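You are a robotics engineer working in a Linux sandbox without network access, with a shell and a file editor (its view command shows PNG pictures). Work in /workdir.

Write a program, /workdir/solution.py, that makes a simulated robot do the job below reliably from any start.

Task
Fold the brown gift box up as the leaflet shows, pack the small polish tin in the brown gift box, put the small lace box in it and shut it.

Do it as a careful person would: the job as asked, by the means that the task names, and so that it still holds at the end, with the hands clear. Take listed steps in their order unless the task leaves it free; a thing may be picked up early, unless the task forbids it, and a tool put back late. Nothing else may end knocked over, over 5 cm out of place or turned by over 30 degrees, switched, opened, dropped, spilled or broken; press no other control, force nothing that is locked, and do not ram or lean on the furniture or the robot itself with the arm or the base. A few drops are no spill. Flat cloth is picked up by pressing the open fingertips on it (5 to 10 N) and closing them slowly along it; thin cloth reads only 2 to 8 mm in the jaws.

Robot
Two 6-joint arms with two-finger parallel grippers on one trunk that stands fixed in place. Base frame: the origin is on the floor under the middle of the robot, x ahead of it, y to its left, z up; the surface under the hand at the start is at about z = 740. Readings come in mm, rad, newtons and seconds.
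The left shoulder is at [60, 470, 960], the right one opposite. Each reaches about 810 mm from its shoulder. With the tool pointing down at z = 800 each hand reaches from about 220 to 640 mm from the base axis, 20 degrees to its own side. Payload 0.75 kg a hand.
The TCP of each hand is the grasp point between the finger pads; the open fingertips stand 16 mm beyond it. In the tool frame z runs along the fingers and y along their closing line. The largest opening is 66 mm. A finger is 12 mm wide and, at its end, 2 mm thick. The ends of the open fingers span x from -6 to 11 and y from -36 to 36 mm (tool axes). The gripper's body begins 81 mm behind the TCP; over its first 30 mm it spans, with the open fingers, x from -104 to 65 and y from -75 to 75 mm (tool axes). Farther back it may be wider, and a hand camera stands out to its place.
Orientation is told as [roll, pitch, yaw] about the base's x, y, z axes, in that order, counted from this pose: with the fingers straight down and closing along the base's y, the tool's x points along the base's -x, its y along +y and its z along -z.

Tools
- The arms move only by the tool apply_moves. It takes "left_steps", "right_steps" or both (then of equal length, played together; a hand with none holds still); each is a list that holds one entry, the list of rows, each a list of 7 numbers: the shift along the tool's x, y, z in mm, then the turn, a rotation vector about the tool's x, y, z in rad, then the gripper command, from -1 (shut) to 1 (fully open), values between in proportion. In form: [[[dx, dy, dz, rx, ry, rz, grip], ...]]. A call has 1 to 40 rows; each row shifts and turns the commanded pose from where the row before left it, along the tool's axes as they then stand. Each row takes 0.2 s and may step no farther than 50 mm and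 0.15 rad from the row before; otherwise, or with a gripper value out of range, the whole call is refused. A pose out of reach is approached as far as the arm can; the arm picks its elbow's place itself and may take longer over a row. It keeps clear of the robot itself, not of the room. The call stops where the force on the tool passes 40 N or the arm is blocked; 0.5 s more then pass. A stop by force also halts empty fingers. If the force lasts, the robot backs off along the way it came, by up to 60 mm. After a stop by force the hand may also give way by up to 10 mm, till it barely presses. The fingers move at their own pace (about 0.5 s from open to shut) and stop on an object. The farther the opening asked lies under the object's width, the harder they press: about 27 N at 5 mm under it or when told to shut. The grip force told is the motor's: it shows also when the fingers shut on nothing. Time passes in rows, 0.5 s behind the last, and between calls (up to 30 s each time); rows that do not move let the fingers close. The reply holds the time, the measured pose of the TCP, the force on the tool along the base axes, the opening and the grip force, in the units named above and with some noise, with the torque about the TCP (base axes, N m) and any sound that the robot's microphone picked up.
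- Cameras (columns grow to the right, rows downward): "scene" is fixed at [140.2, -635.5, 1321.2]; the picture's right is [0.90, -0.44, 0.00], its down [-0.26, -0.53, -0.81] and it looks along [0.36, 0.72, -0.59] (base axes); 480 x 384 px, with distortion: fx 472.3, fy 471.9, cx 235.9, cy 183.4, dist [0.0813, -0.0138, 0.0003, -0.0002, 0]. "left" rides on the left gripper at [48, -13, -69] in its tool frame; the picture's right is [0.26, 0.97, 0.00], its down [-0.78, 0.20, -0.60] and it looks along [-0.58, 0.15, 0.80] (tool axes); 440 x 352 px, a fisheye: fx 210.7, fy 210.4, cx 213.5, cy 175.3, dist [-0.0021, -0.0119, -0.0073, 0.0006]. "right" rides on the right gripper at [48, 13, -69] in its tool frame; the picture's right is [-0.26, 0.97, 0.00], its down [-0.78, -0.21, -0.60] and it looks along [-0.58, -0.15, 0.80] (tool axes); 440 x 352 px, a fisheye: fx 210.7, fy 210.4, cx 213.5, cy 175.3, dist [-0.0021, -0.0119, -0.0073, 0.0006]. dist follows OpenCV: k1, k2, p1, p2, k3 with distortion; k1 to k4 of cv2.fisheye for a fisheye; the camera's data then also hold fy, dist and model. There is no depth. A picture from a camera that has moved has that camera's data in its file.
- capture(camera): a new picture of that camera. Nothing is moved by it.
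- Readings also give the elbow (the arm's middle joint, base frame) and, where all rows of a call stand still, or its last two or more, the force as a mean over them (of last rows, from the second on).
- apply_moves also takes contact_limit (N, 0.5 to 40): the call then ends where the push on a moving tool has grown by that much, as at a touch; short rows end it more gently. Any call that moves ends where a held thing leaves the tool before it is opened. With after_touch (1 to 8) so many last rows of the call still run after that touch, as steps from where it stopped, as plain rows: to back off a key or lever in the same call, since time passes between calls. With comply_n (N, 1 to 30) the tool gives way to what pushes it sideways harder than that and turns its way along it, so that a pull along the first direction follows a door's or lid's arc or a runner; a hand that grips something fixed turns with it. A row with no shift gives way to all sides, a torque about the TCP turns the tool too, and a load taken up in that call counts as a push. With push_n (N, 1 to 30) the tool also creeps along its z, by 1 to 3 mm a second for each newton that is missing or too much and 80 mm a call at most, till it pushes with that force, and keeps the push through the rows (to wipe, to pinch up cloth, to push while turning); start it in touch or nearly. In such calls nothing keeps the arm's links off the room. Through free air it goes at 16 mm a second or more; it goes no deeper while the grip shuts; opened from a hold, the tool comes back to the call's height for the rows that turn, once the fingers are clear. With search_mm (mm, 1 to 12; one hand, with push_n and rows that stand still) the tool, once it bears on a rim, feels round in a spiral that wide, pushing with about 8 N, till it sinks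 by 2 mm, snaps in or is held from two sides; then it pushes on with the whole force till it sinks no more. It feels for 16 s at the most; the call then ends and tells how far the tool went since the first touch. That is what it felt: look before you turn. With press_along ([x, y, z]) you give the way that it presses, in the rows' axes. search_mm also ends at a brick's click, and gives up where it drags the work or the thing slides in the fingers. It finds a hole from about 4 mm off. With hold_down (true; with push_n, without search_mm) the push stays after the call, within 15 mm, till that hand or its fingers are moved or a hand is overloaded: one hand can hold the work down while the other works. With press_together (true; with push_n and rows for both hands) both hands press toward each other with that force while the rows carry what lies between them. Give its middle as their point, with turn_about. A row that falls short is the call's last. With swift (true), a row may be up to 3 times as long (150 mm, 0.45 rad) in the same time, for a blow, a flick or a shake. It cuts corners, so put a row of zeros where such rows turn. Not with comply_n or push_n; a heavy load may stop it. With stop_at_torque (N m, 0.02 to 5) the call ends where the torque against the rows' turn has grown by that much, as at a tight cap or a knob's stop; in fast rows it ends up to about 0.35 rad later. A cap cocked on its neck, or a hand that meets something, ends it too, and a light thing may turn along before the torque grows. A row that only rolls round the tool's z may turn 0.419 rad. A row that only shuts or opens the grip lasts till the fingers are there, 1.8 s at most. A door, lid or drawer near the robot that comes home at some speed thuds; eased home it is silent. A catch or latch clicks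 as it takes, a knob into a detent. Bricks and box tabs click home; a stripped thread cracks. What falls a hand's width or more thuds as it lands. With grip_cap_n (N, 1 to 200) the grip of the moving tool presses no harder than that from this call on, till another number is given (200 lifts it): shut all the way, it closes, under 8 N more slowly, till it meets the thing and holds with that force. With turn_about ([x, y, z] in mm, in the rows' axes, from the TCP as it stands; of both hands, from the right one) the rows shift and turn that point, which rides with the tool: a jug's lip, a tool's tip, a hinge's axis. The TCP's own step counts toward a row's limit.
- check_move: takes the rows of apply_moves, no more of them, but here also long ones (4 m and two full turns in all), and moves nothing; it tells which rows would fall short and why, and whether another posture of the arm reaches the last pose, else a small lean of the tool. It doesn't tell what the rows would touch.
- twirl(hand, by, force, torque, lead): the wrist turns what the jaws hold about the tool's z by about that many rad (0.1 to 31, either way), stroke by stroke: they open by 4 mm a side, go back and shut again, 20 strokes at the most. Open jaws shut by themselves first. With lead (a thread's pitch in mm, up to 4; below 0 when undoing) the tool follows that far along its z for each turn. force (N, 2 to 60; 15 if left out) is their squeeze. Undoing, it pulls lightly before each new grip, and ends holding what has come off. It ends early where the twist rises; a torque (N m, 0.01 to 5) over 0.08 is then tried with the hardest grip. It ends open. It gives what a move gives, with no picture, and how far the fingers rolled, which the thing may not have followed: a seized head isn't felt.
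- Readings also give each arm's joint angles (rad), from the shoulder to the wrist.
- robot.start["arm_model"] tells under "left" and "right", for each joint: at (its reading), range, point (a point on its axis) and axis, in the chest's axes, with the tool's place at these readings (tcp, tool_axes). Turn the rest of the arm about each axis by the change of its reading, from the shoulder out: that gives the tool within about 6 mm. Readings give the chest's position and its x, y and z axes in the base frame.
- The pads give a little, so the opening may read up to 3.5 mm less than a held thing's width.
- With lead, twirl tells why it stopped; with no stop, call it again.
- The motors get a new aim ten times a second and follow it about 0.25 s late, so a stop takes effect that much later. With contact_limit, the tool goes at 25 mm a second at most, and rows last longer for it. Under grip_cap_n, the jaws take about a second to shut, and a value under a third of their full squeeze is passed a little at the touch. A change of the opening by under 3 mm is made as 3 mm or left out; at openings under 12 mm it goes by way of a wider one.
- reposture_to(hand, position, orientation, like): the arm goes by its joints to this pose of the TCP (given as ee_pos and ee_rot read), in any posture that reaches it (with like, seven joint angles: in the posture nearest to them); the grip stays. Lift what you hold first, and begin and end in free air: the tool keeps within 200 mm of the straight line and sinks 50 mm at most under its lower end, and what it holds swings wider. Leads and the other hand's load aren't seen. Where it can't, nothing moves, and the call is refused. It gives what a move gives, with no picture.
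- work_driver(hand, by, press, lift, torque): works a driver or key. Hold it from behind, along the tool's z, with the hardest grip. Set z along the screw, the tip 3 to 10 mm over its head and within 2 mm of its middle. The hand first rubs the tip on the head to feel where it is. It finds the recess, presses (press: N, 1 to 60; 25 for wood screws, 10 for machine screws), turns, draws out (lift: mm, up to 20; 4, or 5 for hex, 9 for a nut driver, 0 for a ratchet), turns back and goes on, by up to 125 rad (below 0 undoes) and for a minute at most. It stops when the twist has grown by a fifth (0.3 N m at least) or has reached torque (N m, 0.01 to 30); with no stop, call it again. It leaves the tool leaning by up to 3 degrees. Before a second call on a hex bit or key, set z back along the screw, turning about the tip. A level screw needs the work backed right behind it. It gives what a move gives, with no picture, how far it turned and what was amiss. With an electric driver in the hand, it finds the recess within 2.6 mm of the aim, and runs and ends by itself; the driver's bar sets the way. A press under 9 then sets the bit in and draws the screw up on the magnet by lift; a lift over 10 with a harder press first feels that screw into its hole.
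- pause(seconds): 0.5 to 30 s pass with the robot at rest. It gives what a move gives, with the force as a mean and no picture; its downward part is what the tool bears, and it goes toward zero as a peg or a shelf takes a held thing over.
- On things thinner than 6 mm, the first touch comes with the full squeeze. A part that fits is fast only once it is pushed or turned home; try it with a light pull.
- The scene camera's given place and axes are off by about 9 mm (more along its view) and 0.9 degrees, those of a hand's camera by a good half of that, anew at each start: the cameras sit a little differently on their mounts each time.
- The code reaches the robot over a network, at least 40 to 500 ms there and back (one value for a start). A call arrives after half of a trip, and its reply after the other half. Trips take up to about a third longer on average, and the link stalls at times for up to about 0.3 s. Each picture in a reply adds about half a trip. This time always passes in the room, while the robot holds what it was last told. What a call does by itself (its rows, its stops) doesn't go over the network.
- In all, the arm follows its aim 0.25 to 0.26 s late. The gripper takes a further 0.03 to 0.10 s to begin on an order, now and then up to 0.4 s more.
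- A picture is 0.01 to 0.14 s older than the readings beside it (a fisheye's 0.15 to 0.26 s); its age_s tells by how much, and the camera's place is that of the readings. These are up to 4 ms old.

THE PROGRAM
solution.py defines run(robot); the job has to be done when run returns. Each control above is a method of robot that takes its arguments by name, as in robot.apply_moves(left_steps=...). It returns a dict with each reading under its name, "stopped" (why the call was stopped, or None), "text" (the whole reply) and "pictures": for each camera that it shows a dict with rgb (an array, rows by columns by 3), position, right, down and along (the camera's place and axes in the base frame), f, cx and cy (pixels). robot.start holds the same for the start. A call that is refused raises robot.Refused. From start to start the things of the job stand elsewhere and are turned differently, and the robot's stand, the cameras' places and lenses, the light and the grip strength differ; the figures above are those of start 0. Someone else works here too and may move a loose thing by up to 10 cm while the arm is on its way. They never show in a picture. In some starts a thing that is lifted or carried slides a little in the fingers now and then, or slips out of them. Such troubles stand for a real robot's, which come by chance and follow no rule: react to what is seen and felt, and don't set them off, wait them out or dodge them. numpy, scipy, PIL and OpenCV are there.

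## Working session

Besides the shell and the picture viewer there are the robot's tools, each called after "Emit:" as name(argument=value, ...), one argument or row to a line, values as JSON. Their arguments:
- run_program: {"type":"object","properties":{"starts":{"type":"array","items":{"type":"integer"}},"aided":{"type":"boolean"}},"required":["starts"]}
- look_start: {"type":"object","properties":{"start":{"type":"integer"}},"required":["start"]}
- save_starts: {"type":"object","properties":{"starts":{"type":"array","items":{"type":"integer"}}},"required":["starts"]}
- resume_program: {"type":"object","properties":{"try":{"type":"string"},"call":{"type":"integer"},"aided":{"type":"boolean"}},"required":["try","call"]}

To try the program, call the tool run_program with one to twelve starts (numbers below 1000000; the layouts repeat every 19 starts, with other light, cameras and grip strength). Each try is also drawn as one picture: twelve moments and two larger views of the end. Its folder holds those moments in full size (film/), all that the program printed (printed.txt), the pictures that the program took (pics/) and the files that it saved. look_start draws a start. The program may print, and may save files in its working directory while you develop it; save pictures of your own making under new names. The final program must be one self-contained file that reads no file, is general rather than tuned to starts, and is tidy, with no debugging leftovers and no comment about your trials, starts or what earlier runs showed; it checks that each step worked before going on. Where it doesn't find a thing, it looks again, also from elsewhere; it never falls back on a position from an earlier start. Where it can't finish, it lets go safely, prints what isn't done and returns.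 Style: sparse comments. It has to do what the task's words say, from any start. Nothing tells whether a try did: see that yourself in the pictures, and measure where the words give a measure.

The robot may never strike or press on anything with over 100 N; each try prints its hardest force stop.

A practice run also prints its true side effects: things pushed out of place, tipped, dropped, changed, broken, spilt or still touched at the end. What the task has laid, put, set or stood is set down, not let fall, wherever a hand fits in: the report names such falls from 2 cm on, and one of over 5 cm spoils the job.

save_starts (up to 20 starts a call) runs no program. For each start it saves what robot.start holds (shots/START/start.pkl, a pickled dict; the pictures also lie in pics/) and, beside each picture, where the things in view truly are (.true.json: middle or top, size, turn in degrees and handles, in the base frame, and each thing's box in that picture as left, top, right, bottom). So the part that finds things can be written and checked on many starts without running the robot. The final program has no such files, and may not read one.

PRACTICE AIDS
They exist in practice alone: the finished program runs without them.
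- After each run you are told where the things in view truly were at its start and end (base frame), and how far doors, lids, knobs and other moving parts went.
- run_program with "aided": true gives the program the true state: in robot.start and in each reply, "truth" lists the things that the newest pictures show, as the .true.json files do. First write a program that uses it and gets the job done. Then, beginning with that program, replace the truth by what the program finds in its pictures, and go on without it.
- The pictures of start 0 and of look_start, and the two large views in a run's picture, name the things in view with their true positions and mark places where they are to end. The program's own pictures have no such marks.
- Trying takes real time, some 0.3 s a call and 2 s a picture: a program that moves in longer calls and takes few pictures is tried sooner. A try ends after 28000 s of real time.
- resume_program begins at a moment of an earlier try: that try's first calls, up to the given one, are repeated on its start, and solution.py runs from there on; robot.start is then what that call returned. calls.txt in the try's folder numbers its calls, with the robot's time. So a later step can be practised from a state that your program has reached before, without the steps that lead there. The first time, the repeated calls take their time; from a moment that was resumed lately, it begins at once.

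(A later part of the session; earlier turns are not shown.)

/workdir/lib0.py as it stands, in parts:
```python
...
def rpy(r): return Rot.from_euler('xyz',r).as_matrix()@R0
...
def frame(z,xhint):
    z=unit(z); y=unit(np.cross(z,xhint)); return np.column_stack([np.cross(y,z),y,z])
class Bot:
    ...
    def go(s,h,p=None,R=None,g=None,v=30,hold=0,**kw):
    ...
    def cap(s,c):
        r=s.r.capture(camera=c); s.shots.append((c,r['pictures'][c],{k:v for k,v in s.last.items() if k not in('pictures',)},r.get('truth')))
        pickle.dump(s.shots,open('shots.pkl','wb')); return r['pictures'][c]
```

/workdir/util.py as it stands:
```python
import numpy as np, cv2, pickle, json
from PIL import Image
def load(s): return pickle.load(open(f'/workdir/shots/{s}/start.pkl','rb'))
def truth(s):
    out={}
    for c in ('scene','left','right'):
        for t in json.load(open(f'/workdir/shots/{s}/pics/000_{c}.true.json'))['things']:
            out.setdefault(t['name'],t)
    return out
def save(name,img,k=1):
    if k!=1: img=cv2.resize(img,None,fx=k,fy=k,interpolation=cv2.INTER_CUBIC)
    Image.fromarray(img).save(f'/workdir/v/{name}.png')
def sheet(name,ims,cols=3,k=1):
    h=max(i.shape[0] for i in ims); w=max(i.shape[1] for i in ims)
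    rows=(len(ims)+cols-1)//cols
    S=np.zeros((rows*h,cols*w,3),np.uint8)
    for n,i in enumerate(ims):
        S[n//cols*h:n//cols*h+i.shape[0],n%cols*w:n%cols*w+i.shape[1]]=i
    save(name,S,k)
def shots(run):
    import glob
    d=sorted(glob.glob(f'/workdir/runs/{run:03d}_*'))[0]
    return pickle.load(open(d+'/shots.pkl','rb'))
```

View /workdir/v/a.png

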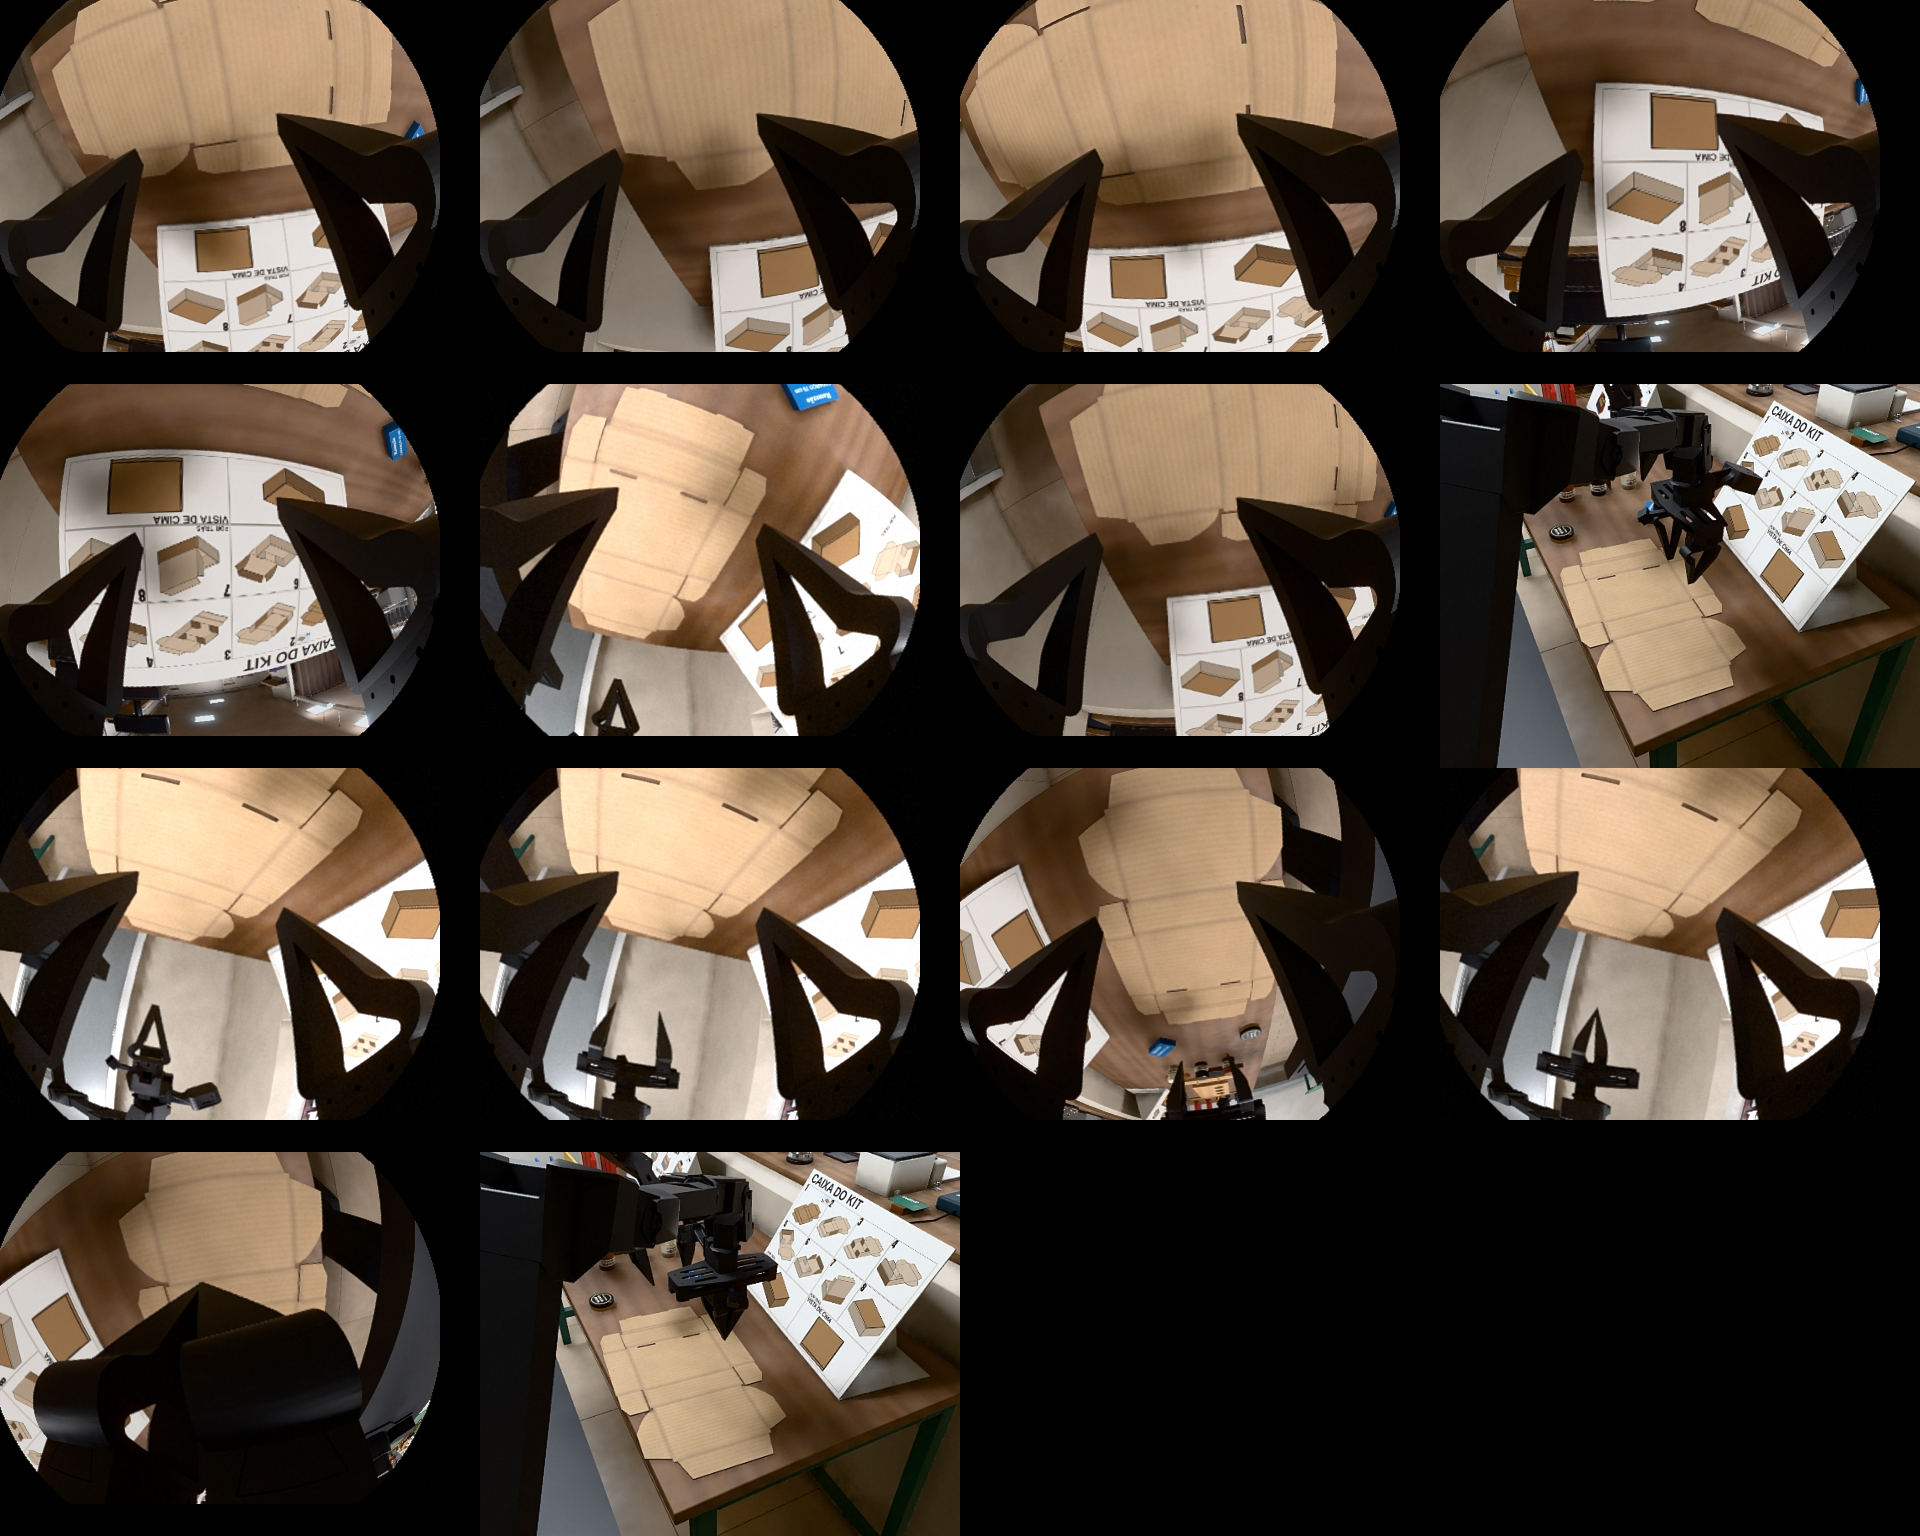

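```bash
cd /workdir; cat > cam.py <<'E'
import numpy as np, cv2
from scipy.spatial.transform import Rotation as Rot
def campose(pic):
    M=np.column_stack([pic['right'],pic['down'],pic['along']]); u,_,vt=np.linalg.svd(M)
    return u@vt,np.array(pic['position'],float)
def proj_c(pic,q):
    d=pic['dist']; z=q[...,2]
    if pic['model']=='fisheye':
        r=np.hypot(q[...,0],q[...,1])+1e-9; t=np.arctan2(r,z); t2=t*t
        s=t*(1+t2*(d[0]+t2*(d[1]+t2*(d[2]+t2*d[3]))))/r
        x,y=q[...,0]*s,q[...,1]*s
    else:
        z=np.maximum(z,1); x,y=q[...,0]/z,q[...,1]/z; r2=np.minimum(x*x+y*y,2); k=1+r2*(d[0]+r2*(d[1]+r2*d[4]))
        x,y=x*k+2*d[2]*x*y+d[3]*(r2+2*x*x),y*k+d[2]*(r2+2*y*y)+2*d[3]*x*y
    return np.stack([pic['cx']+pic['f']*x,pic['cy']+pic['fy']*y],-1)
def proj(pic,P,pose=None):
    R,p=pose or campose(pic); return proj_c(pic,(np.asarray(P,float)-p)@R)
def warp(pic,P,pose=None):
    uv=proj(pic,P,pose).astype(np.float32); return cv2.remap(pic['rgb'],uv[...,0],uv[...,1],cv2.INTER_CUBIC)
def Rz(a): return np.array([[np.cos(a),-np.sin(a),0],[np.sin(a),np.cos(a),0],[0,0,1]])
E
python3 -c "
from util import *; from cam import *
def rect(pic,s,k=2.5,pose=None):
    b=truth(s)['brown gift box']; X,Y=np.meshgrid(np.arange(-160,160,1/k),np.arange(300,-200,-1/k))
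    P=np.stack([X,Y,X*0],-1)@Rz(np.radians(b['yaw'])).T+[b['centre'][0],b['centre'][1],743]
    im=warp(pic,P,pose)
    for x in range(-150,151,50):
        for y in range(-200,301,50): cv2.drawMarker(im,(int((x+160)*k),int((300-y)*k)),(0,0,255),cv2.MARKER_CROSS,7)
    return im
S=shots(3)
sheet('a',[rect(load(0)['pictures']['scene'],0),rect(S[5][1],0)],2)
pic=load(0)['pictures']['scene']
H=cv2.getPerspectiveTransform(np.float32([[0,0],[1260,0],[1260,900],[0,900]]),np.float32([[1003,50],[1427,290],[1080,743],[795,402]])/3-1/3)
save('b',cv2.warpPerspective(pic['rgb'],H,(1260,900),flags=cv2.INTER_CUBIC|cv2.WARP_INVERSE_MAP))
"
```

```text
(no output)
```

View /workdir/v/a.png

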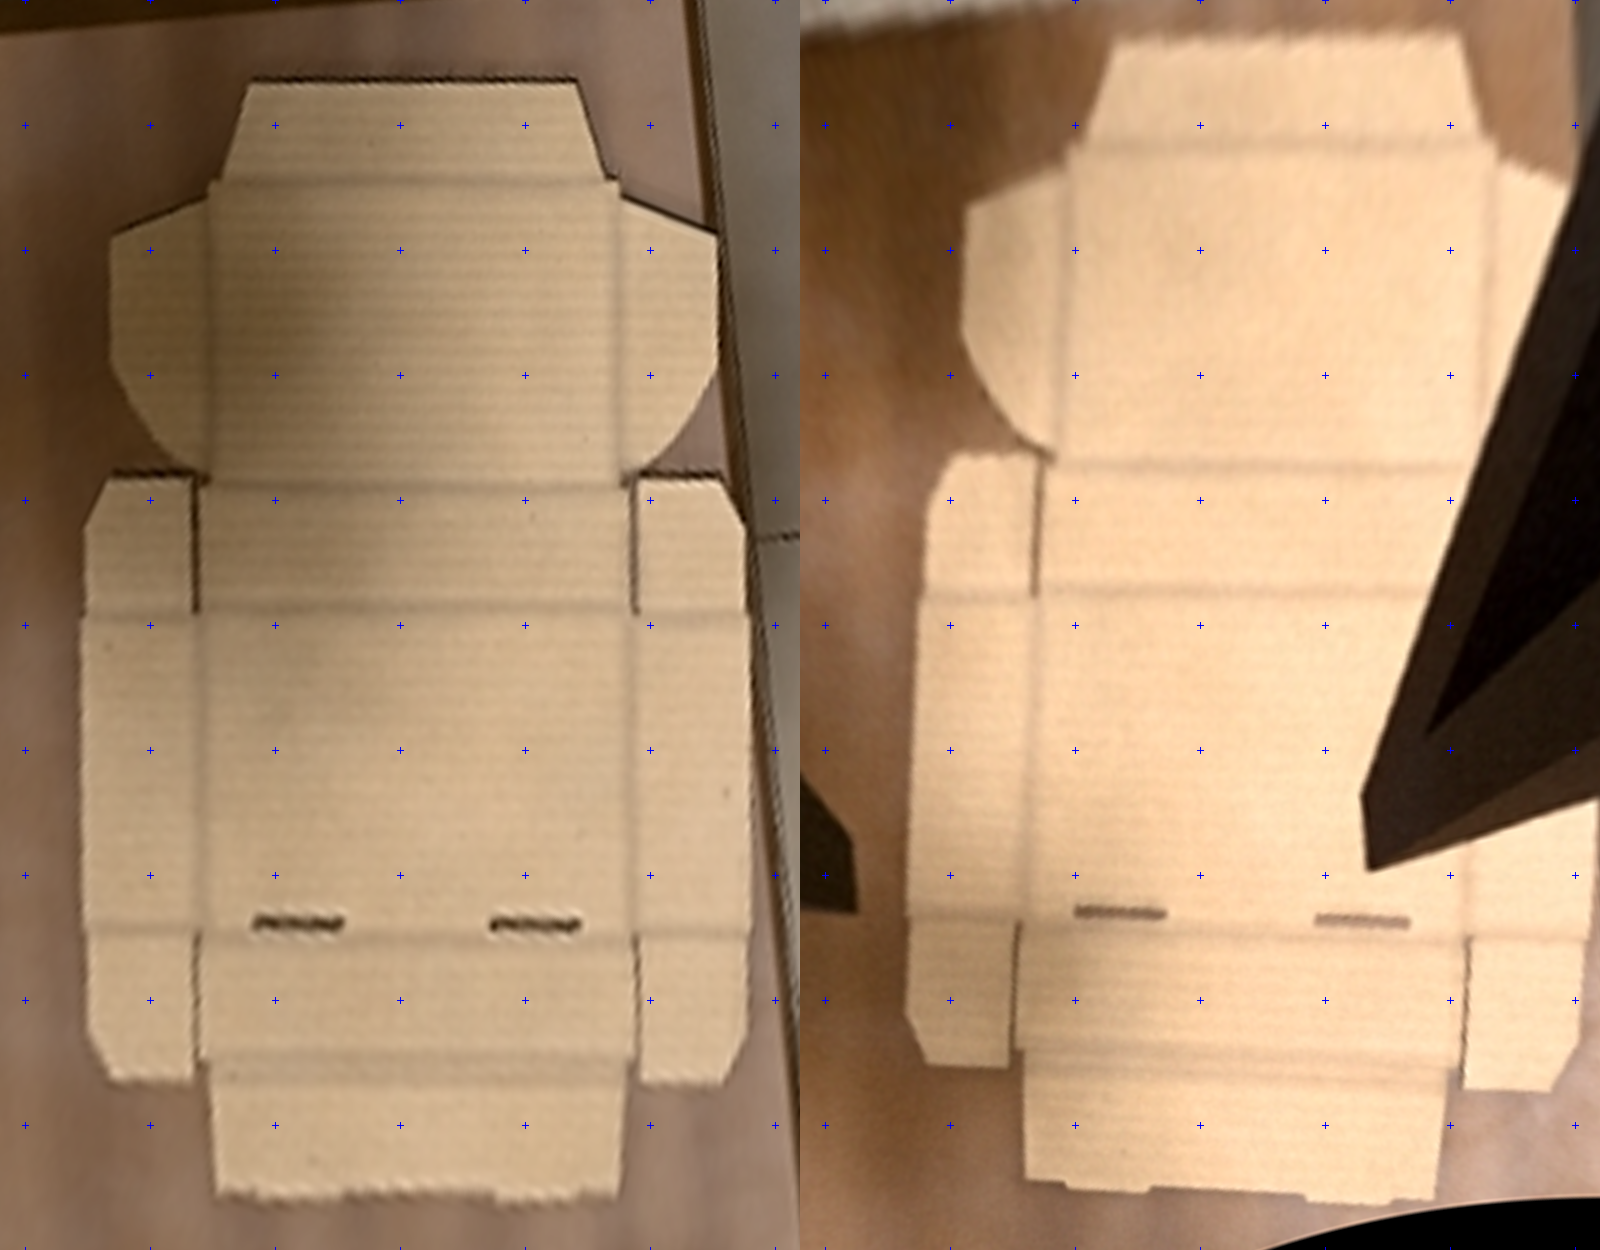

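View /workdir/v/b.png

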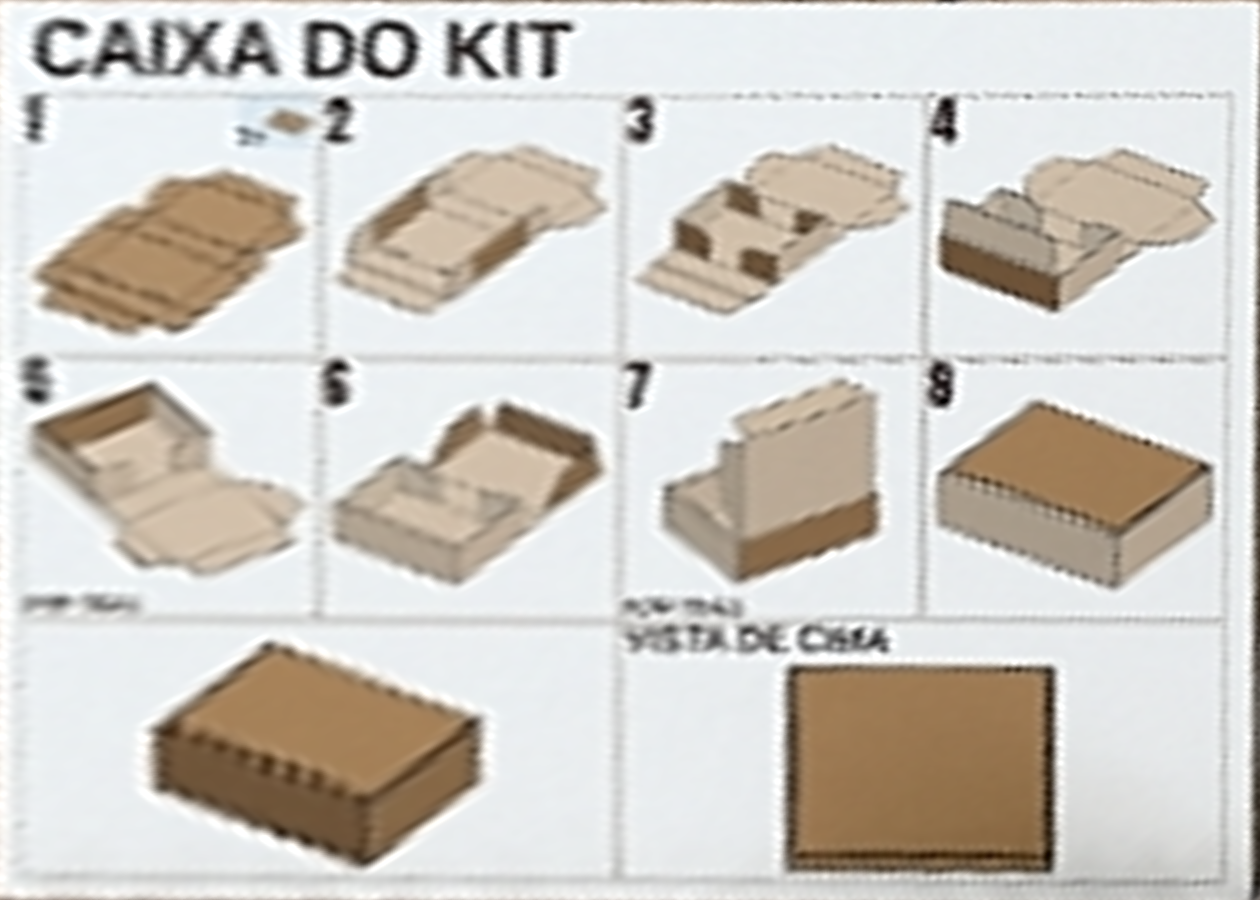

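```bash
cd /workdir
cat > kin.py <<'E'
import numpy as np
from scipy.spatial.transform import Rotation as Rot
J=[0,1,3,4,5,6]
def skew(a): return np.array([[0,-a[2],a[1]],[a[2],0,-a[0]],[-a[1],a[0],0]])
def rod(v):
    t=np.sqrt(v[0]*v[0]+v[1]*v[1]+v[2]*v[2])
    if t<1e-12: return np.eye(3)
    K=skew(np.asarray(v)/t); return np.eye(3)+np.sin(t)*K+(1-np.cos(t))*K@K
def rlog(R): return Rot.from_matrix(R).as_rotvec()
class Kin:
    def __init__(s,start,h):
        m=start['arm_model'][h]; c=np.array([0,0,960.])
        s.at=np.array(m['at'])[J]; s.rng=np.array(m['range'])[J]; s.pt=np.array(m['point'])[J]+c
        s.ax=np.array(m['axis'])[J]; s.ax/=np.linalg.norm(s.ax,axis=1)[:,None]
        s.tcp=np.array(m['tcp'])+c; u,_,vt=np.linalg.svd(np.array(m['tool_axes']).T); s.R=u@vt
    def chain(s,q):
        R=np.eye(3); t=np.zeros(3); A=[]; P=[]
        for i in range(6):
            A.append(R@s.ax[i]); P.append(R@s.pt[i]+t)
            Ri=rod(s.ax[i]*(q[i]-s.at[i])); t=t+R@(s.pt[i]-Ri@s.pt[i]); R=R@Ri
        return R@s.tcp+t,R@s.R,np.array(A),np.array(P)
    def fk(s,q): return s.chain(q)[:2]
    def jac(s,q):
        p,R,A,P=s.chain(q); return np.vstack([np.cross(A,p-P).T,A.T])
    def ik(s,p,R,q,it=30):
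        q=np.array(q,float); W=np.array([1,1,1,200,200,200.])
        for _ in range(it):
            pp,RR,A,P=s.chain(q); e=np.r_[p-pp,rlog(R@RR.T)]*W
            if np.abs(e).max()<1e-3: break
            Jm=np.vstack([np.cross(A,pp-P).T,A.T])*W[:,None]
            d=np.linalg.solve(Jm.T@Jm+np.eye(6)*20,Jm.T@e); q+=d*min(1,0.4/np.abs(d).max())
        return q,np.abs(e).max()
    def ok(s,p,R,q,m=0.03):
        q,e=s.ik(p,R,q); return e<0.5 and np.all(q>s.rng[:,0]+m) and np.all(q<s.rng[:,1]-m),q
E
cat > solution.py <<'E'
import sys; sys.path.insert(0,'/workdir')
from lib0 import *; from kin import *
def run(robot):
    b=Bot(robot); rng=np.random.default_rng(1); data=[]
    K={h:Kin(robot.start,h) for h in b.p}
    b.go('right',[330,-300,1000])
    for h,sg in(('left',1),('right',-1)):
        k=K[h]; q=k.at.copy(); n=0
        while n<22:
            p=np.array([rng.uniform(310,460),rng.uniform(-80,120)+(0 if sg>0 else -60),rng.uniform(800,920)])
            az=np.arctan2(p[1]-sg*470,p[0]-60); tilt=rng.uniform(0,0.9); a2=az+rng.uniform(-.9,.9)
            z=np.array([np.sin(tilt)*np.cos(a2),np.sin(tilt)*np.sin(a2),-np.cos(tilt)])
            a3=az+rng.uniform(-1.3,1.3)
            R=frame(z,[-np.cos(a3),-np.sin(a3),0])
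            ok=True; qq=q.copy(); rv=rlog(R@b.R[h].T)
            for t in np.linspace(0,1,8):
                o,qq=k.ok(b.p[h]+t*(p-b.p[h]),rod(rv*t)@b.R[h],qq,0.05); ok&=o
            if not ok or abs(qq[4])<0.4: continue
            q=qq; n+=1
            r=b.go(h,p,R,hold=3); b.cap(h); data.append((h,p,R,q,{a:v for a,v in r.items() if a not in('truth','text')}))
        b.go(h,[330,sg*300,1000],rpy([0,0,0]))
    pickle.dump((robot.start,data),open('data.pkl','wb'))
E
```

```text
(no output)
```

Emit:
run_program(
  starts=[0],
)

```text
start 0: the program ran to its end; ended at 161 s after 91 calls; force stops 0; side effects: none; picture: runs/004_start0/film.png
truly, at the start (base frame, mm): brown gift box middle [395.0, 29.0, 741.0], turned 175.0 degrees; small polish tin middle [316.0, 283.0, 749.0], turned -86.0 degrees; brown gift box inside top [395.0, 28.0, 743.0], turned 175.0 degrees; small lace box middle [538.0, 285.0, 749.0], turned -131.0 degrees; shoe cream jar middle [378.0, 455.0, 766.0], turned -85.0 degrees; shoe cream jar middle [463.0, 455.0, 766.0], turned -100.0 degrees; brown gift box right back ear middle [277.0, -50.0, 741.0], turned to 0.0 degrees (shut 90.0, open 0.0); brown gift box right side middle [285.0, 40.0, 741.0], turned to 0.0 degrees (shut 90.0, open 0.0); shoe cream jar middle [548.0, 455.0, 766.0], turned -70.0 degrees; brown gift box back wall middle [387.0, -61.0, 741.0], turned to -0.0 degrees (shut 90.0, open 0.0); brown gift box right lid wing middle [279.0, -140.0, 741.0], turned to 0.0 degrees (shut 90.0, open 0.0); foot rest middle [403.0, 540.0, 753.0], turned 0.0 degrees; brown gift box lid middle [379.0, -146.0, 741.0], turned to -0.0 degrees (shut 90.0, open 0.0); brown gift box right front ear middle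 [293.0, 132.0, 741.0], turned to -0.0 degrees (shut 90.0, open 0.0); brown gift box inner wall middle [408.0, 174.0, 741.0], turned to -0.0 degrees (shut 90.0, open 0.0); thumb nut middle [528.0, 540.0, 747.0], turned 0.0 degrees
truly, at the end (base frame, mm): brown gift box middle [395.0, 29.0, 741.0], turned 175.0 degrees; small polish tin middle [316.0, 283.0, 749.0], turned -86.0 degrees; brown gift box inside top [395.0, 28.0, 743.0], turned 175.0 degrees; small lace box middle [538.0, 285.0, 749.0], turned -131.0 degrees; brown gift box lid flap middle [371.0, -227.0, 741.0], turned to 0.0 degrees (shut 90.0, open 0.0); shoe cream jar middle [378.0, 455.0, 766.0], turned -85.0 degrees; brown gift box inner wall middle [408.0, 174.0, 741.0], turned to -0.0 degrees (shut 90.0, open 0.0); brown gift box lid middle [379.0, -146.0, 741.0], turned to -0.0 degrees (shut 90.0, open 0.0); brown gift box right lid wing middle [279.0, -140.0, 741.0], turned to 0.0 degrees (shut 90.0, open 0.0); brown gift box wall top middle [406.0, 147.0, 741.0], turned to -0.0 degrees (shut 90.0, open 0.0); brown gift box right front ear middle [293.0, 132.0, 741.0], turned to -0.0 degrees (shut 90.0, open 0.0); shoe cream jar middle [463.0, 455.0, 766.0], turned -100.0 degrees; brown gift box front wall middle [403.0, 120.0, 741.0], turned to -0.0 degrees (shut 90.0, open 0.0); brown gift box left lid wing middle [478.0, -158.0, 741.0], turned to 0.0 degrees (shut 90.0, open 0.0); brown gift box back wall middle [387.0, -61.0, 741.0], turned to -0.0 degrees (shut 90.0, open 0.0); shoe cream jar middle [548.0, 455.0, 766.0], turned -70.0 degrees
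truly, parts that move: brown gift box right back ear turns from 90 (shut) to 0 (open) degrees: 0 at the start, 0 to 0 on the way, 0 at the end; brown gift box right side turns from 90 (shut) to 0 (open) degrees: 0 at the start, 0 to 0 on the way, 0 at the end; brown gift box back wall turns from 90 (shut) to 0 (open) degrees: -0 at the start, -0 to -0 on the way, -0 at the end; brown gift box right lid wing turns from 90 (shut) to 0 (open) degrees: 0 at the start, 0 to 0 on the way, 0 at the end; brown gift box lid turns from 90 (shut) to 0 (open) degrees: -0 at the start, -0 to -0 on the way, -0 at the end; brown gift box right front ear turns from 90 (shut) to 0 (open) degrees: -0 at the start, -0 to -0 on the way, -0 at the end; brown gift box inner wall turns from 90 (shut) to 0 (open) degrees: -0 at the start, -0 to -0 on the way, -0 at the end; brown gift box lid flap turns from 90 (shut) to 0 (open) degrees: 0 at the start, 0 to 0 on the way, 0 at the end
```

```bash
cd /workdir; cat > an1.py <<'E'
from util import *; from kin import *; from lib0 import rpy
np.set_printoptions(precision=1,suppress=True,linewidth=200)
st,data=pickle.load(open('runs/004_start0/data.pkl','rb'))
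K={h:Kin(st,h) for h in('left','right')}
prev=None
for h,p,R,q,r in data[:14]+data[22:32]:
    k=K[h]; qm=np.array(r[h+'_joint angles'])[J]; pp,RR=k.fk(qm)
    qm2,_=k.ik(np.array(r[h+'_ee_pos']),rpy(r[h+'_ee_rot']),qm)
    Jm=k.jac(qm); tau=Jm.T@np.r_[np.array(r[h+'_mean force'])/1000,r[h+'_wrist_torque']]
    print(h[0],'fkerr',pp-r[h+'_ee_pos'],'dq mrad',(qm2-q)*1000,'dir',np.sign(q-prev).astype(int) if prev is not None else '', 'tau',tau*10)
    prev=q
E
python3 an1.py
```

```text
l fkerr [-0.3 -0.3 -0.2] dq mrad [ -2.6 -12.5   7.8  -3.5 -17.7   0.2] dir  tau [ 1.1 -7.2 14.6 -2.2 -1.6 -0.1]
l fkerr [0.2 0.2 0.2] dq mrad [ -0.9 -12.5  25.1  -9.4 -14.6  -6.7] dir [ 1  1 -1 -1  1  1] tau [-2.6 13.  22.2 -0.  24.6 -0.3]
l fkerr [0.2 0.2 0.1] dq mrad [ 2.  34.5 -8.7 -9.7  4.1  2.2] dir [-1 -1  1  1 -1 -1] tau [ -2.6   5.4 -24.5   1.6 -14.5  -0.5]
l fkerr [-0.1  0.3 -0.2] dq mrad [-2.6 -5.1 11.1 -5.7 -6.5 -5.1] dir [ 1  1 -1 -1  1  1] tau [-2.4 11.5 34.3 -0.5 22.  -0. ]
l fkerr [ 0.1  0.  -0.6] dq mrad [ 5.5 -6.1  9.6 -9.9 -5.6  7.1] dir [-1  1  1  1  1 -1] tau [ 3.9  9.4 29.3 -1.2 20.1 -0.1]
l fkerr [ 0.6  0.4 -0.1] dq mrad [  0.8  24.2 -15.6 -18.1  16.1  11.3] dir [ 1 -1  1 -1 -1  1] tau [  0.6  -6.5 -18.5  -0.9  -7.7   0.4]
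l fkerr [-0.1 -0.   0.1] dq mrad [  0.2  19.   -3.2 -12.5   2.8   8.7] dir [-1 -1 -1  1  1 -1] tau [-0.2 15.1 22.  -0.6  9.1 -0.3]
l fkerr [-0.3 -0.5 -0.6] dq mrad [  6.    8.7   0.3 -15.4  11.4  16.2] dir [-1  1 -1  1 -1 -1] tau [ 1.6 10.2 26.  -0.1 17.7 -0.3]
l fkerr [ 0.2 -0.1  0.1] dq mrad [ 1.1 24.9 -3.  -8.7 -6.2  1.3] dir [-1 -1  1  1 -1 -1] tau [ -7.2  10.1 -18.3   1.9 -12.6  -0.3]
l fkerr [ 0.1  0.1 -0.6] dq mrad [-1.8 -4.  10.7 -9.4  3.4  3.9] dir [ 1  1 -1 -1  1  1] tau [-13.5   1.3  25.4   4.4  16.7   0.5]
l fkerr [-0.1  0.3 -1. ] dq mrad [  4.9  -4.1  13.4 -20.5  -3.1  15.1] dir [-1  1 -1  1  1 -1] tau [-8.1  5.8 29.   3.  18.2 -0.3]
l fkerr [ 0.2 -0.2  0.3] dq mrad [  1.7  28.3  -6.5 -11.6  -7.6   3.3] dir [-1 -1  1  1 -1 -1] tau [ -7.   11.3 -18.2   3.4 -13.7  -0.2]
l fkerr [ 0.  -0.3  0.7] dq mrad [-3.8 -5.2  4.4 -2.8  0.6  7. ] dir [ 1  1 -1 -1  1  1] tau [-2.9  9.9 29.1  0.8 17.9  0.1]
l fkerr [ 0.   0.  -0.3] dq mrad [ -0.6  -4.7   5.3 -12.8   4.1   7.9] dir [ 1  1 -1  1 -1 -1] tau [-0.4  4.8 26.6 -0.4 20.5 -0.3]
r fkerr [ 0.3 -0.2 -0. ] dq mrad [ -6.6 -17.4   5.1   6.7  -6.   -9.5] dir [ 1  1  1 -1 -1  1] tau [-10.5   0.1  20.6   5.3  11.8   0.5]
r fkerr [ 0.2 -0.5 -0.3] dq mrad [-0.4  1.4  6.8  9.5  3.6 -1.4] dir [-1 -1 -1  1 -1 -1] tau [ 4.9 12.4 19.6 -2.4  8.  -0.2]
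r fkerr [-0.3 -0.1  0.4] dq mrad [ -8.  -18.7   9.2  13.9  -1.  -19.7] dir [ 1  1 -1 -1 -1  1] tau [-4.4  4.6 26.8  0.6 15.   0.3]
r fkerr [-0.1 -0.5 -0. ] dq mrad [ 3.9 20.  -8.9 -1.5 -0.5  5.9] dir [-1 -1  1  1  1 -1] tau [ -0.    5.  -21.7   0.6 -16.   -0.9]
r fkerr [-0.2  0.2  0.2] dq mrad [  4.5 -10.9   3.9   2.3   1.9   1.4] dir [-1  1 -1 -1  1  1] tau [ 5.7 16.3 35.6  0.1 26.9  0.2]
r fkerr [-0.2 -0.  -0.4] dq mrad [-1.  16.5 -6.   1.4  6.6  9.8] dir [ 1 -1  1 -1 -1 -1] tau [  3.7   5.9 -21.   -1.3 -11.9   0.8]
r fkerr [-0.2 -0.2 -0.3] dq mrad [  5.4 -13.1  10.8   2.    3.   -4.4] dir [-1  1 -1  1  1  1] tau [14.7  0.6 22.2 -3.5 20.8 -0.8]
r fkerr [ 0.3  0.1 -0.3] dq mrad [  0.2 -16.    7.    2.5  -6.1   1.8] dir [ 1 -1  1 -1  1  1] tau [-4.7 -3.1 10.9  0.   8.5 -0.3]
r fkerr [-0.7  0.1 -0.6] dq mrad [ 6.2 -4.5 -8.2 -8.5 -1.1 17.7] dir [-1 -1  1  1 -1 -1] tau [ -1.8  -9.5 -13.9   2.2  -1.1  -0.5]
r fkerr [-0.3  0.  -0.4] dq mrad [ -2.8 -16.9  19.7  12.  -10.6  -7.4] dir [ 1  1 -1 -1  1  1] tau [-1.4 13.3 32.5  0.1 26.2 -0.2]
```

```bash
cd /workdir; cat > flat.py <<'E'
import numpy as np, cv2
from cam import *; from kin import rod, rlog
from scipy.ndimage import map_coordinates
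T=2.8
HALF=[(0,277),(66,277),(77,237.3),(82,237.3),(82.5,229.5),(121.5,215),(121.5,164),(111,142),(100,129),(88,121),None,
 (89.5,118),(122,118),(132.5,99.5),(132.5,63),(134.3,63),(134.3,-63),(132.5,-63),(132.5,-105),(123,-123),(89.5,-123),None,
 (82.5,-123),(80,-167),(65,-167),(63,-171),(32,-171),(30,-167),(0,-167),None,
 (30,-58.5),(30,-62.5),(65,-62.5),(65,-58.5),(30,-58.5)]
def samples(half=HALF,step=3.):
    P=[];N=[];E=[]
    for sg in(1,-1):
        for i,(a,b) in enumerate(zip(half,half[1:])):
            if a is None or b is None: continue
            a,b=np.array(a,float),np.array(b,float); L=np.linalg.norm(b-a)
            if L<9: continue
            d=(b-a)/L; n=np.array([-d[1],d[0]])
            for t in np.linspace(3,L-3,max(2,int(L/step))):
                P.append(np.r_[(a+d*t)*[sg,1],T]); N.append(np.r_[n*[sg,1],0]); E.append(i)
    return np.array(P),np.array(N),np.array(E)
SP,SN,SE=samples()
def prep(pic):
    g=pic['rgb'].astype(np.float32); v=cv2.GaussianBlur(g[...,1]*0.6+g[...,0]*0.4,(0,0),0.7)
    dark=(cv2.GaussianBlur(g.max(2),(0,0),1)<48).astype(np.uint8)
    dark=cv2.morphologyEx(dark,cv2.MORPH_OPEN,np.ones((5,5),np.uint8))
    return v,cv2.dilate(dark,np.ones((7,7),np.uint8))>0
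def measure(pic,v,bad,pose,L,P=SP,N=SN):
    u=proj(pic,P,pose); t=proj(pic,P+np.cross([0,0,1],N),pose)-u; o=proj(pic,P+N,pose)-u
    n=np.stack([-t[:,1],t[:,0]],1); n/=np.linalg.norm(n,axis=1)[:,None]; n*=np.sign((n*o).sum(1))[:,None]
    s=np.arange(-L-1,L+1.01,.5); Q=u[:,None]+n[:,None]*s[None,:,None]
    I=map_coordinates(v,[Q[...,1],Q[...,0]],order=1,mode='nearest')
    B=map_coordinates(bad.astype(np.uint8),[Q[...,1],Q[...,0]],order=0,cval=1)>0
    G=(I[:,:-4]-I[:,4:])/(I[:,:-4]+20); G[B[:,2:-2]]=0; s=s[2:-2]
    k=np.argmax(G*np.exp(-.5*(s/L)**2),1); i=np.arange(len(k)); kk=np.clip(k,1,len(s)-2)
    a,b,c=G[i,kk-1],G[i,kk],G[i,kk+1]
    d=s[kk]+.5*np.clip(.5*(a-c)/np.minimum(a-2*b+c,-1e-6),-1,1)
    front=((P-pose[1])@pose[0])[:,2]>0
    ok=(b>0.06)&(k==kk)&~B[:,B.shape[1]//2]&front&(a>0)&(c>0)
    return u,n,d,ok,G
def bump(pose,x): return rod(x[3:])@pose[0],pose[1]+x[:3]
def fit(pic,pose):
    v,bad=prep(pic); best=None
    for L in(25,18,12,8,5,3,2,2):
        u,n,d,ok,_=measure(pic,v,bad,pose,L); tgt=u+n*d[:,None]; x=np.zeros(6); p0=pose
        for it in range(4):
            u=proj(pic,SP,pose); r=((tgt-u)*n).sum(1)
            Jm=np.stack([((proj(pic,SP,bump(pose,np.eye(6)[j]*e))-u)*n).sum(1)/e for j,e in enumerate([.1]*3+[1e-4]*3)],1)
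            w=ok/(1+(r/(L*.25))**2)**(2 if L<6 else 1)
            Hs=Jm.T@(Jm*w[:,None]); dx=np.linalg.solve(Hs+np.diag([.01]*3+[100]*3)*(L if L>4 else .01),Jm.T@(w*r)); pose=bump(pose,dx)
    return pose,r,ok,np.linalg.inv(Hs+1e-6*np.eye(6))
def draw(pic,pose,ok=None):
    im=pic['rgb'].copy()
    for i,u in enumerate(proj(pic,SP,pose)): cv2.circle(im,(int(round(u[0])),int(round(u[1]))),0,(0,255,0) if ok is None or ok[i] else (255,0,0))
    return im
E
cat > an2.py <<'E'
from util import *; from flat import *
np.set_printoptions(precision=1,suppress=True,linewidth=200)
S=shots(4); RB=Rz(np.radians(175)); pB=np.array([395,29,740.]); ims=[]; out=[]; acc={}
for c,pic,r,_ in S:
    R,p=campose(pic); p0=(RB.T@R,RB.T@(p-pB)); pose,res,ok,C=fit(pic,p0)
    good=ok&(abs(res)<1)
    print(c,good.sum(),ok.sum(),res[good].std().round(2),'dp',RB@(pose[1]-p0[1]),'dr',np.degrees(RB@rlog(pose[0]@p0[0].T)),'sd',np.sqrt(np.diag(C)[:3])*.5)
    ims.append(draw(pic,pose,good)); out.append((c,pose,C,good.sum(),ok.sum()))
    sc=np.abs(((proj(pic,SP+SN,pose)-proj(pic,SP,pose))**2).sum(1))**.5
    for e in set(SE):
        m=ok&(SE==e)&(sc>1)
        if m.sum()>2 and good.sum()>150: acc.setdefault(e,[]).append(np.median(res[m]/sc[m]))
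for e in sorted(acc): print(HALF[e],HALF[e+1],np.median(acc[e]).round(2),len(acc[e]))
pickle.dump(out,open('fit4.pkl','wb'))
sheet('a',ims[:4]+ims[22:26],4)
E
python3 an2.py
```

```text
left 317 328 0.29 dp [-2.9 -4.7  0.7] dr [1.3 1.2 1.2] sd [0.3 0.1 0.1]
left 193 209 0.22 dp [ 6.8 -8.8 -4.6] dr [ 0.5 -2.2  3. ] sd [0.6 0.3 0.2]
left 269 269 0.28 dp [ 2.6 -8.9 -2.6] dr [ 0.7 -1.1  2. ] sd [0.4 0.1 0.2]
left 304 305 0.25 dp [ 5.8 -0.4 -4.7] dr [-0.1 -1.5  2.4] sd [0.3 0.3 0.2]
left 235 236 0.27 dp [ 2.7  1.8 -7.1] dr [ 0.8 -1.7  2.4] sd [0.5 0.2 0.1]
left 170 170 0.24 dp [ 1.7 -0.4 -1.1] dr [-1.4 -0.4  0.9] sd [0.7 0.6 0.3]
left 295 306 0.32 dp [ 6.4 -2.6 -5. ] dr [ 0.1 -2.2  2.2] sd [0.2 0.2 0.1]
left 232 242 0.26 dp [ 5.9 -3.7 -2.1] dr [-0.5 -1.1  2.2] sd [0.6 0.4 0.3]
left 402 417 0.32 dp [ 4.1 -1.7 -6.7] dr [1.5 0.1 1.8] sd [0.2 0.2 0.2]
left 175 175 0.23 dp [  0.6 -12.5   2.9] dr [-2.3 -0.8  0.2] sd [0.9 0.6 0.5]
left 165 166 0.25 dp [ -1.2 -13.4   2.1] dr [-2.  -0.8  0.7] sd [0.8 0.3 0.6]
left 261 262 0.23 dp [ 2.9 -5.2 -4. ] dr [1.8 0.5 1.7] sd [0.4 0.2 0.3]
left 260 274 0.19 dp [  1.8 -12.1  -2. ] dr [-0.3 -2.   1.9] sd [0.6 0.2 0.2]
left 240 240 0.19 dp [ -0.5 -11.9  -1.1] dr [-0.4 -1.7  2.2] sd [0.7 0.3 0.3]
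left 153 153 0.2 dp [  4.1 -10.   -0.5] dr [-0.9 -1.6  1.9] sd [1.9 0.9 0.7]
left 288 304 0.24 dp [  4.2 -10.2  -1.2] dr [-0.1 -1.4  1.9] sd [0.8 0.2 0.2]
left 226 232 0.28 dp [ 5.9 -8.7 -2.9] dr [ 0.  -1.4  2.2] sd [0.4 0.2 0.2]
left 172 172 0.19 dp [ -1.8 -11.7  -1.1] dr [ 0.  -1.   1.8] sd [1.2 0.6 0.7]
left 179 179 0.2 dp [ 5.3 -3.4 -6.3] dr [1.6 0.6 1.9] sd [0.5 0.6 0.5]
left 224 232 0.3 dp [ 3.5  1.1 -6. ] dr [ 0.3 -1.7  1.9] sd [0.4 0.2 0.2]
left 321 322 0.28 dp [  1.5 -11.7  -2.1] dr [-0.7 -1.9  1.8] sd [0.5 0.2 0.4]
left 238 238 0.16 dp [  0.7 -12.8  -1.1] dr [-1.6 -1.6  0.8] sd [0.5 0.3 0.2]
right 129 148 0.32 dp [ 7.8 -0.5  4. ] dr [1.  1.9 1.1] sd [1.3 0.7 0.7]
right 293 295 0.27 dp [0.1 5.7 1.8] dr [-0.2  0.2  0.5] sd [0.5 0.3 0.5]
right 210 212 0.24 dp [0.6 5.4 0.2] dr [-0.   0.2  0.5] sd [0.4 0.4 0.2]
right 301 301 0.31 dp [-0.1  5.8  0.2] dr [-0.1  0.2  0.4] sd [0.4 0.2 0.3]
right 215 215 0.25 dp [ 2.   3.5 -1.3] dr [ 0.3 -0.1  0.4] sd [0.6 0.3 0.2]
right 300 301 0.28 dp [-3.4  4.7 -2.7] dr [-0.3 -0.   0.1] sd [0.4 0.3 0.4]
right 220 230 0.32 dp [ 3.4  1.7 -1.8] dr [ 0.5 -0.2  0.5] sd [0.6 0.4 0.3]
right 185 185 0.21 dp [4.3 1.8 0.4] dr [0.3 0.2 0.6] sd [0.4 0.2 0.2]
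right 185 187 0.27 dp [2.4 2.7 3.8] dr [-0.1 -0.1  0.4] sd [1.  0.3 1. ]
right 139 139 0.24 dp [ 2.3  3.  -2.1] dr [ 0.1 -0.5  0.4] sd [0.6 0.5 0.3]
right 88 112 0.38 dp [ 21.3  40.7 -21. ] dr [ 0.5 -2.6  2.1] sd [2.3 1.  1.1]
right 221 221 0.25 dp [-5.4  3.7 -1.3] dr [-0.4 -0.1  0.4] sd [0.5 0.3 0.1]
right 217 217 0.24 dp [1.8 3.2 0.6] dr [ 0.3 -0.2  0.5] sd [0.5 0.3 0.3]
right 252 252 0.23 dp [-0.2  5.9  0.2] dr [-0.1  0.3  0.5] sd [0.5 0.4 0.3]
right 263 263 0.21 dp [-0.4  5.6 -1.9] dr [-0.   0.1  0.5] sd [0.5 0.5 0.2]
right 167 170 0.33 dp [ 6.1  0.9 -1.7] dr [0.3 0.2 0.4] sd [0.3 0.2 0.3]
right 190 192 0.31 dp [ 5.9  1.6 -1.4] dr [0.3 0.3 0.4] sd [0.7 0.3 0.3]
right 275 277 0.27 dp [-3.5  5.1 -1.3] dr [-0.3  0.2  0.3] sd [0.5 0.3 0.3]
right 152 152 0.18 dp [ 2.5  5.9 -2.9] dr [0.2 0.4 0.4] sd [1.5 1.  1.8]
right 274 275 0.25 dp [0.8 5.8 0.5] dr [-0.   0.2  0.5] sd [0.5 0.2 0.3]
right 316 317 0.29 dp [0.7 4.8 2.4] dr [-0.1  0.1  0.6] sd [0.6 0.3 0.5]
right 284 291 0.26 dp [-3.5  4.  -2.3] dr [-0.3  0.   0.2] sd [0.5 0.2 0.3]
(66, 277) (77, 237.3) -0.14 1
(82.5, 229.5) (121.5, 215) 0.18 1
(121.5, 215) (121.5, 164) 0.19 5
(121.5, 164) (111, 142) -0.09 6
(111, 142) (100, 129) -0.29 7
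(100, 129) (88, 121) 0.23 11
(89.5, 118) (122, 118) -0.03 9
(122, 118) (132.5, 99.5) -0.1 4
(132.5, 99.5) (132.5, 63) -0.04 3
(134.3, 63) (134.3, -63) -0.01 7
(132.5, -63) (132.5, -105) -0.15 3
(132.5, -105) (123, -123) -0.57 1
(123, -123) (89.5, -123) 0.62 3
(82.5, -123) (80, -167) 1.36 2
(80, -167) (65, -167) 1.0 1
(63, -171) (32, -171) -0.04 1
(30, -167) (0, -167) 0.95 1
(30, -62.5) (65, -62.5) -0.03 13
(65, -58.5) (30, -58.5) -0.05 15
```

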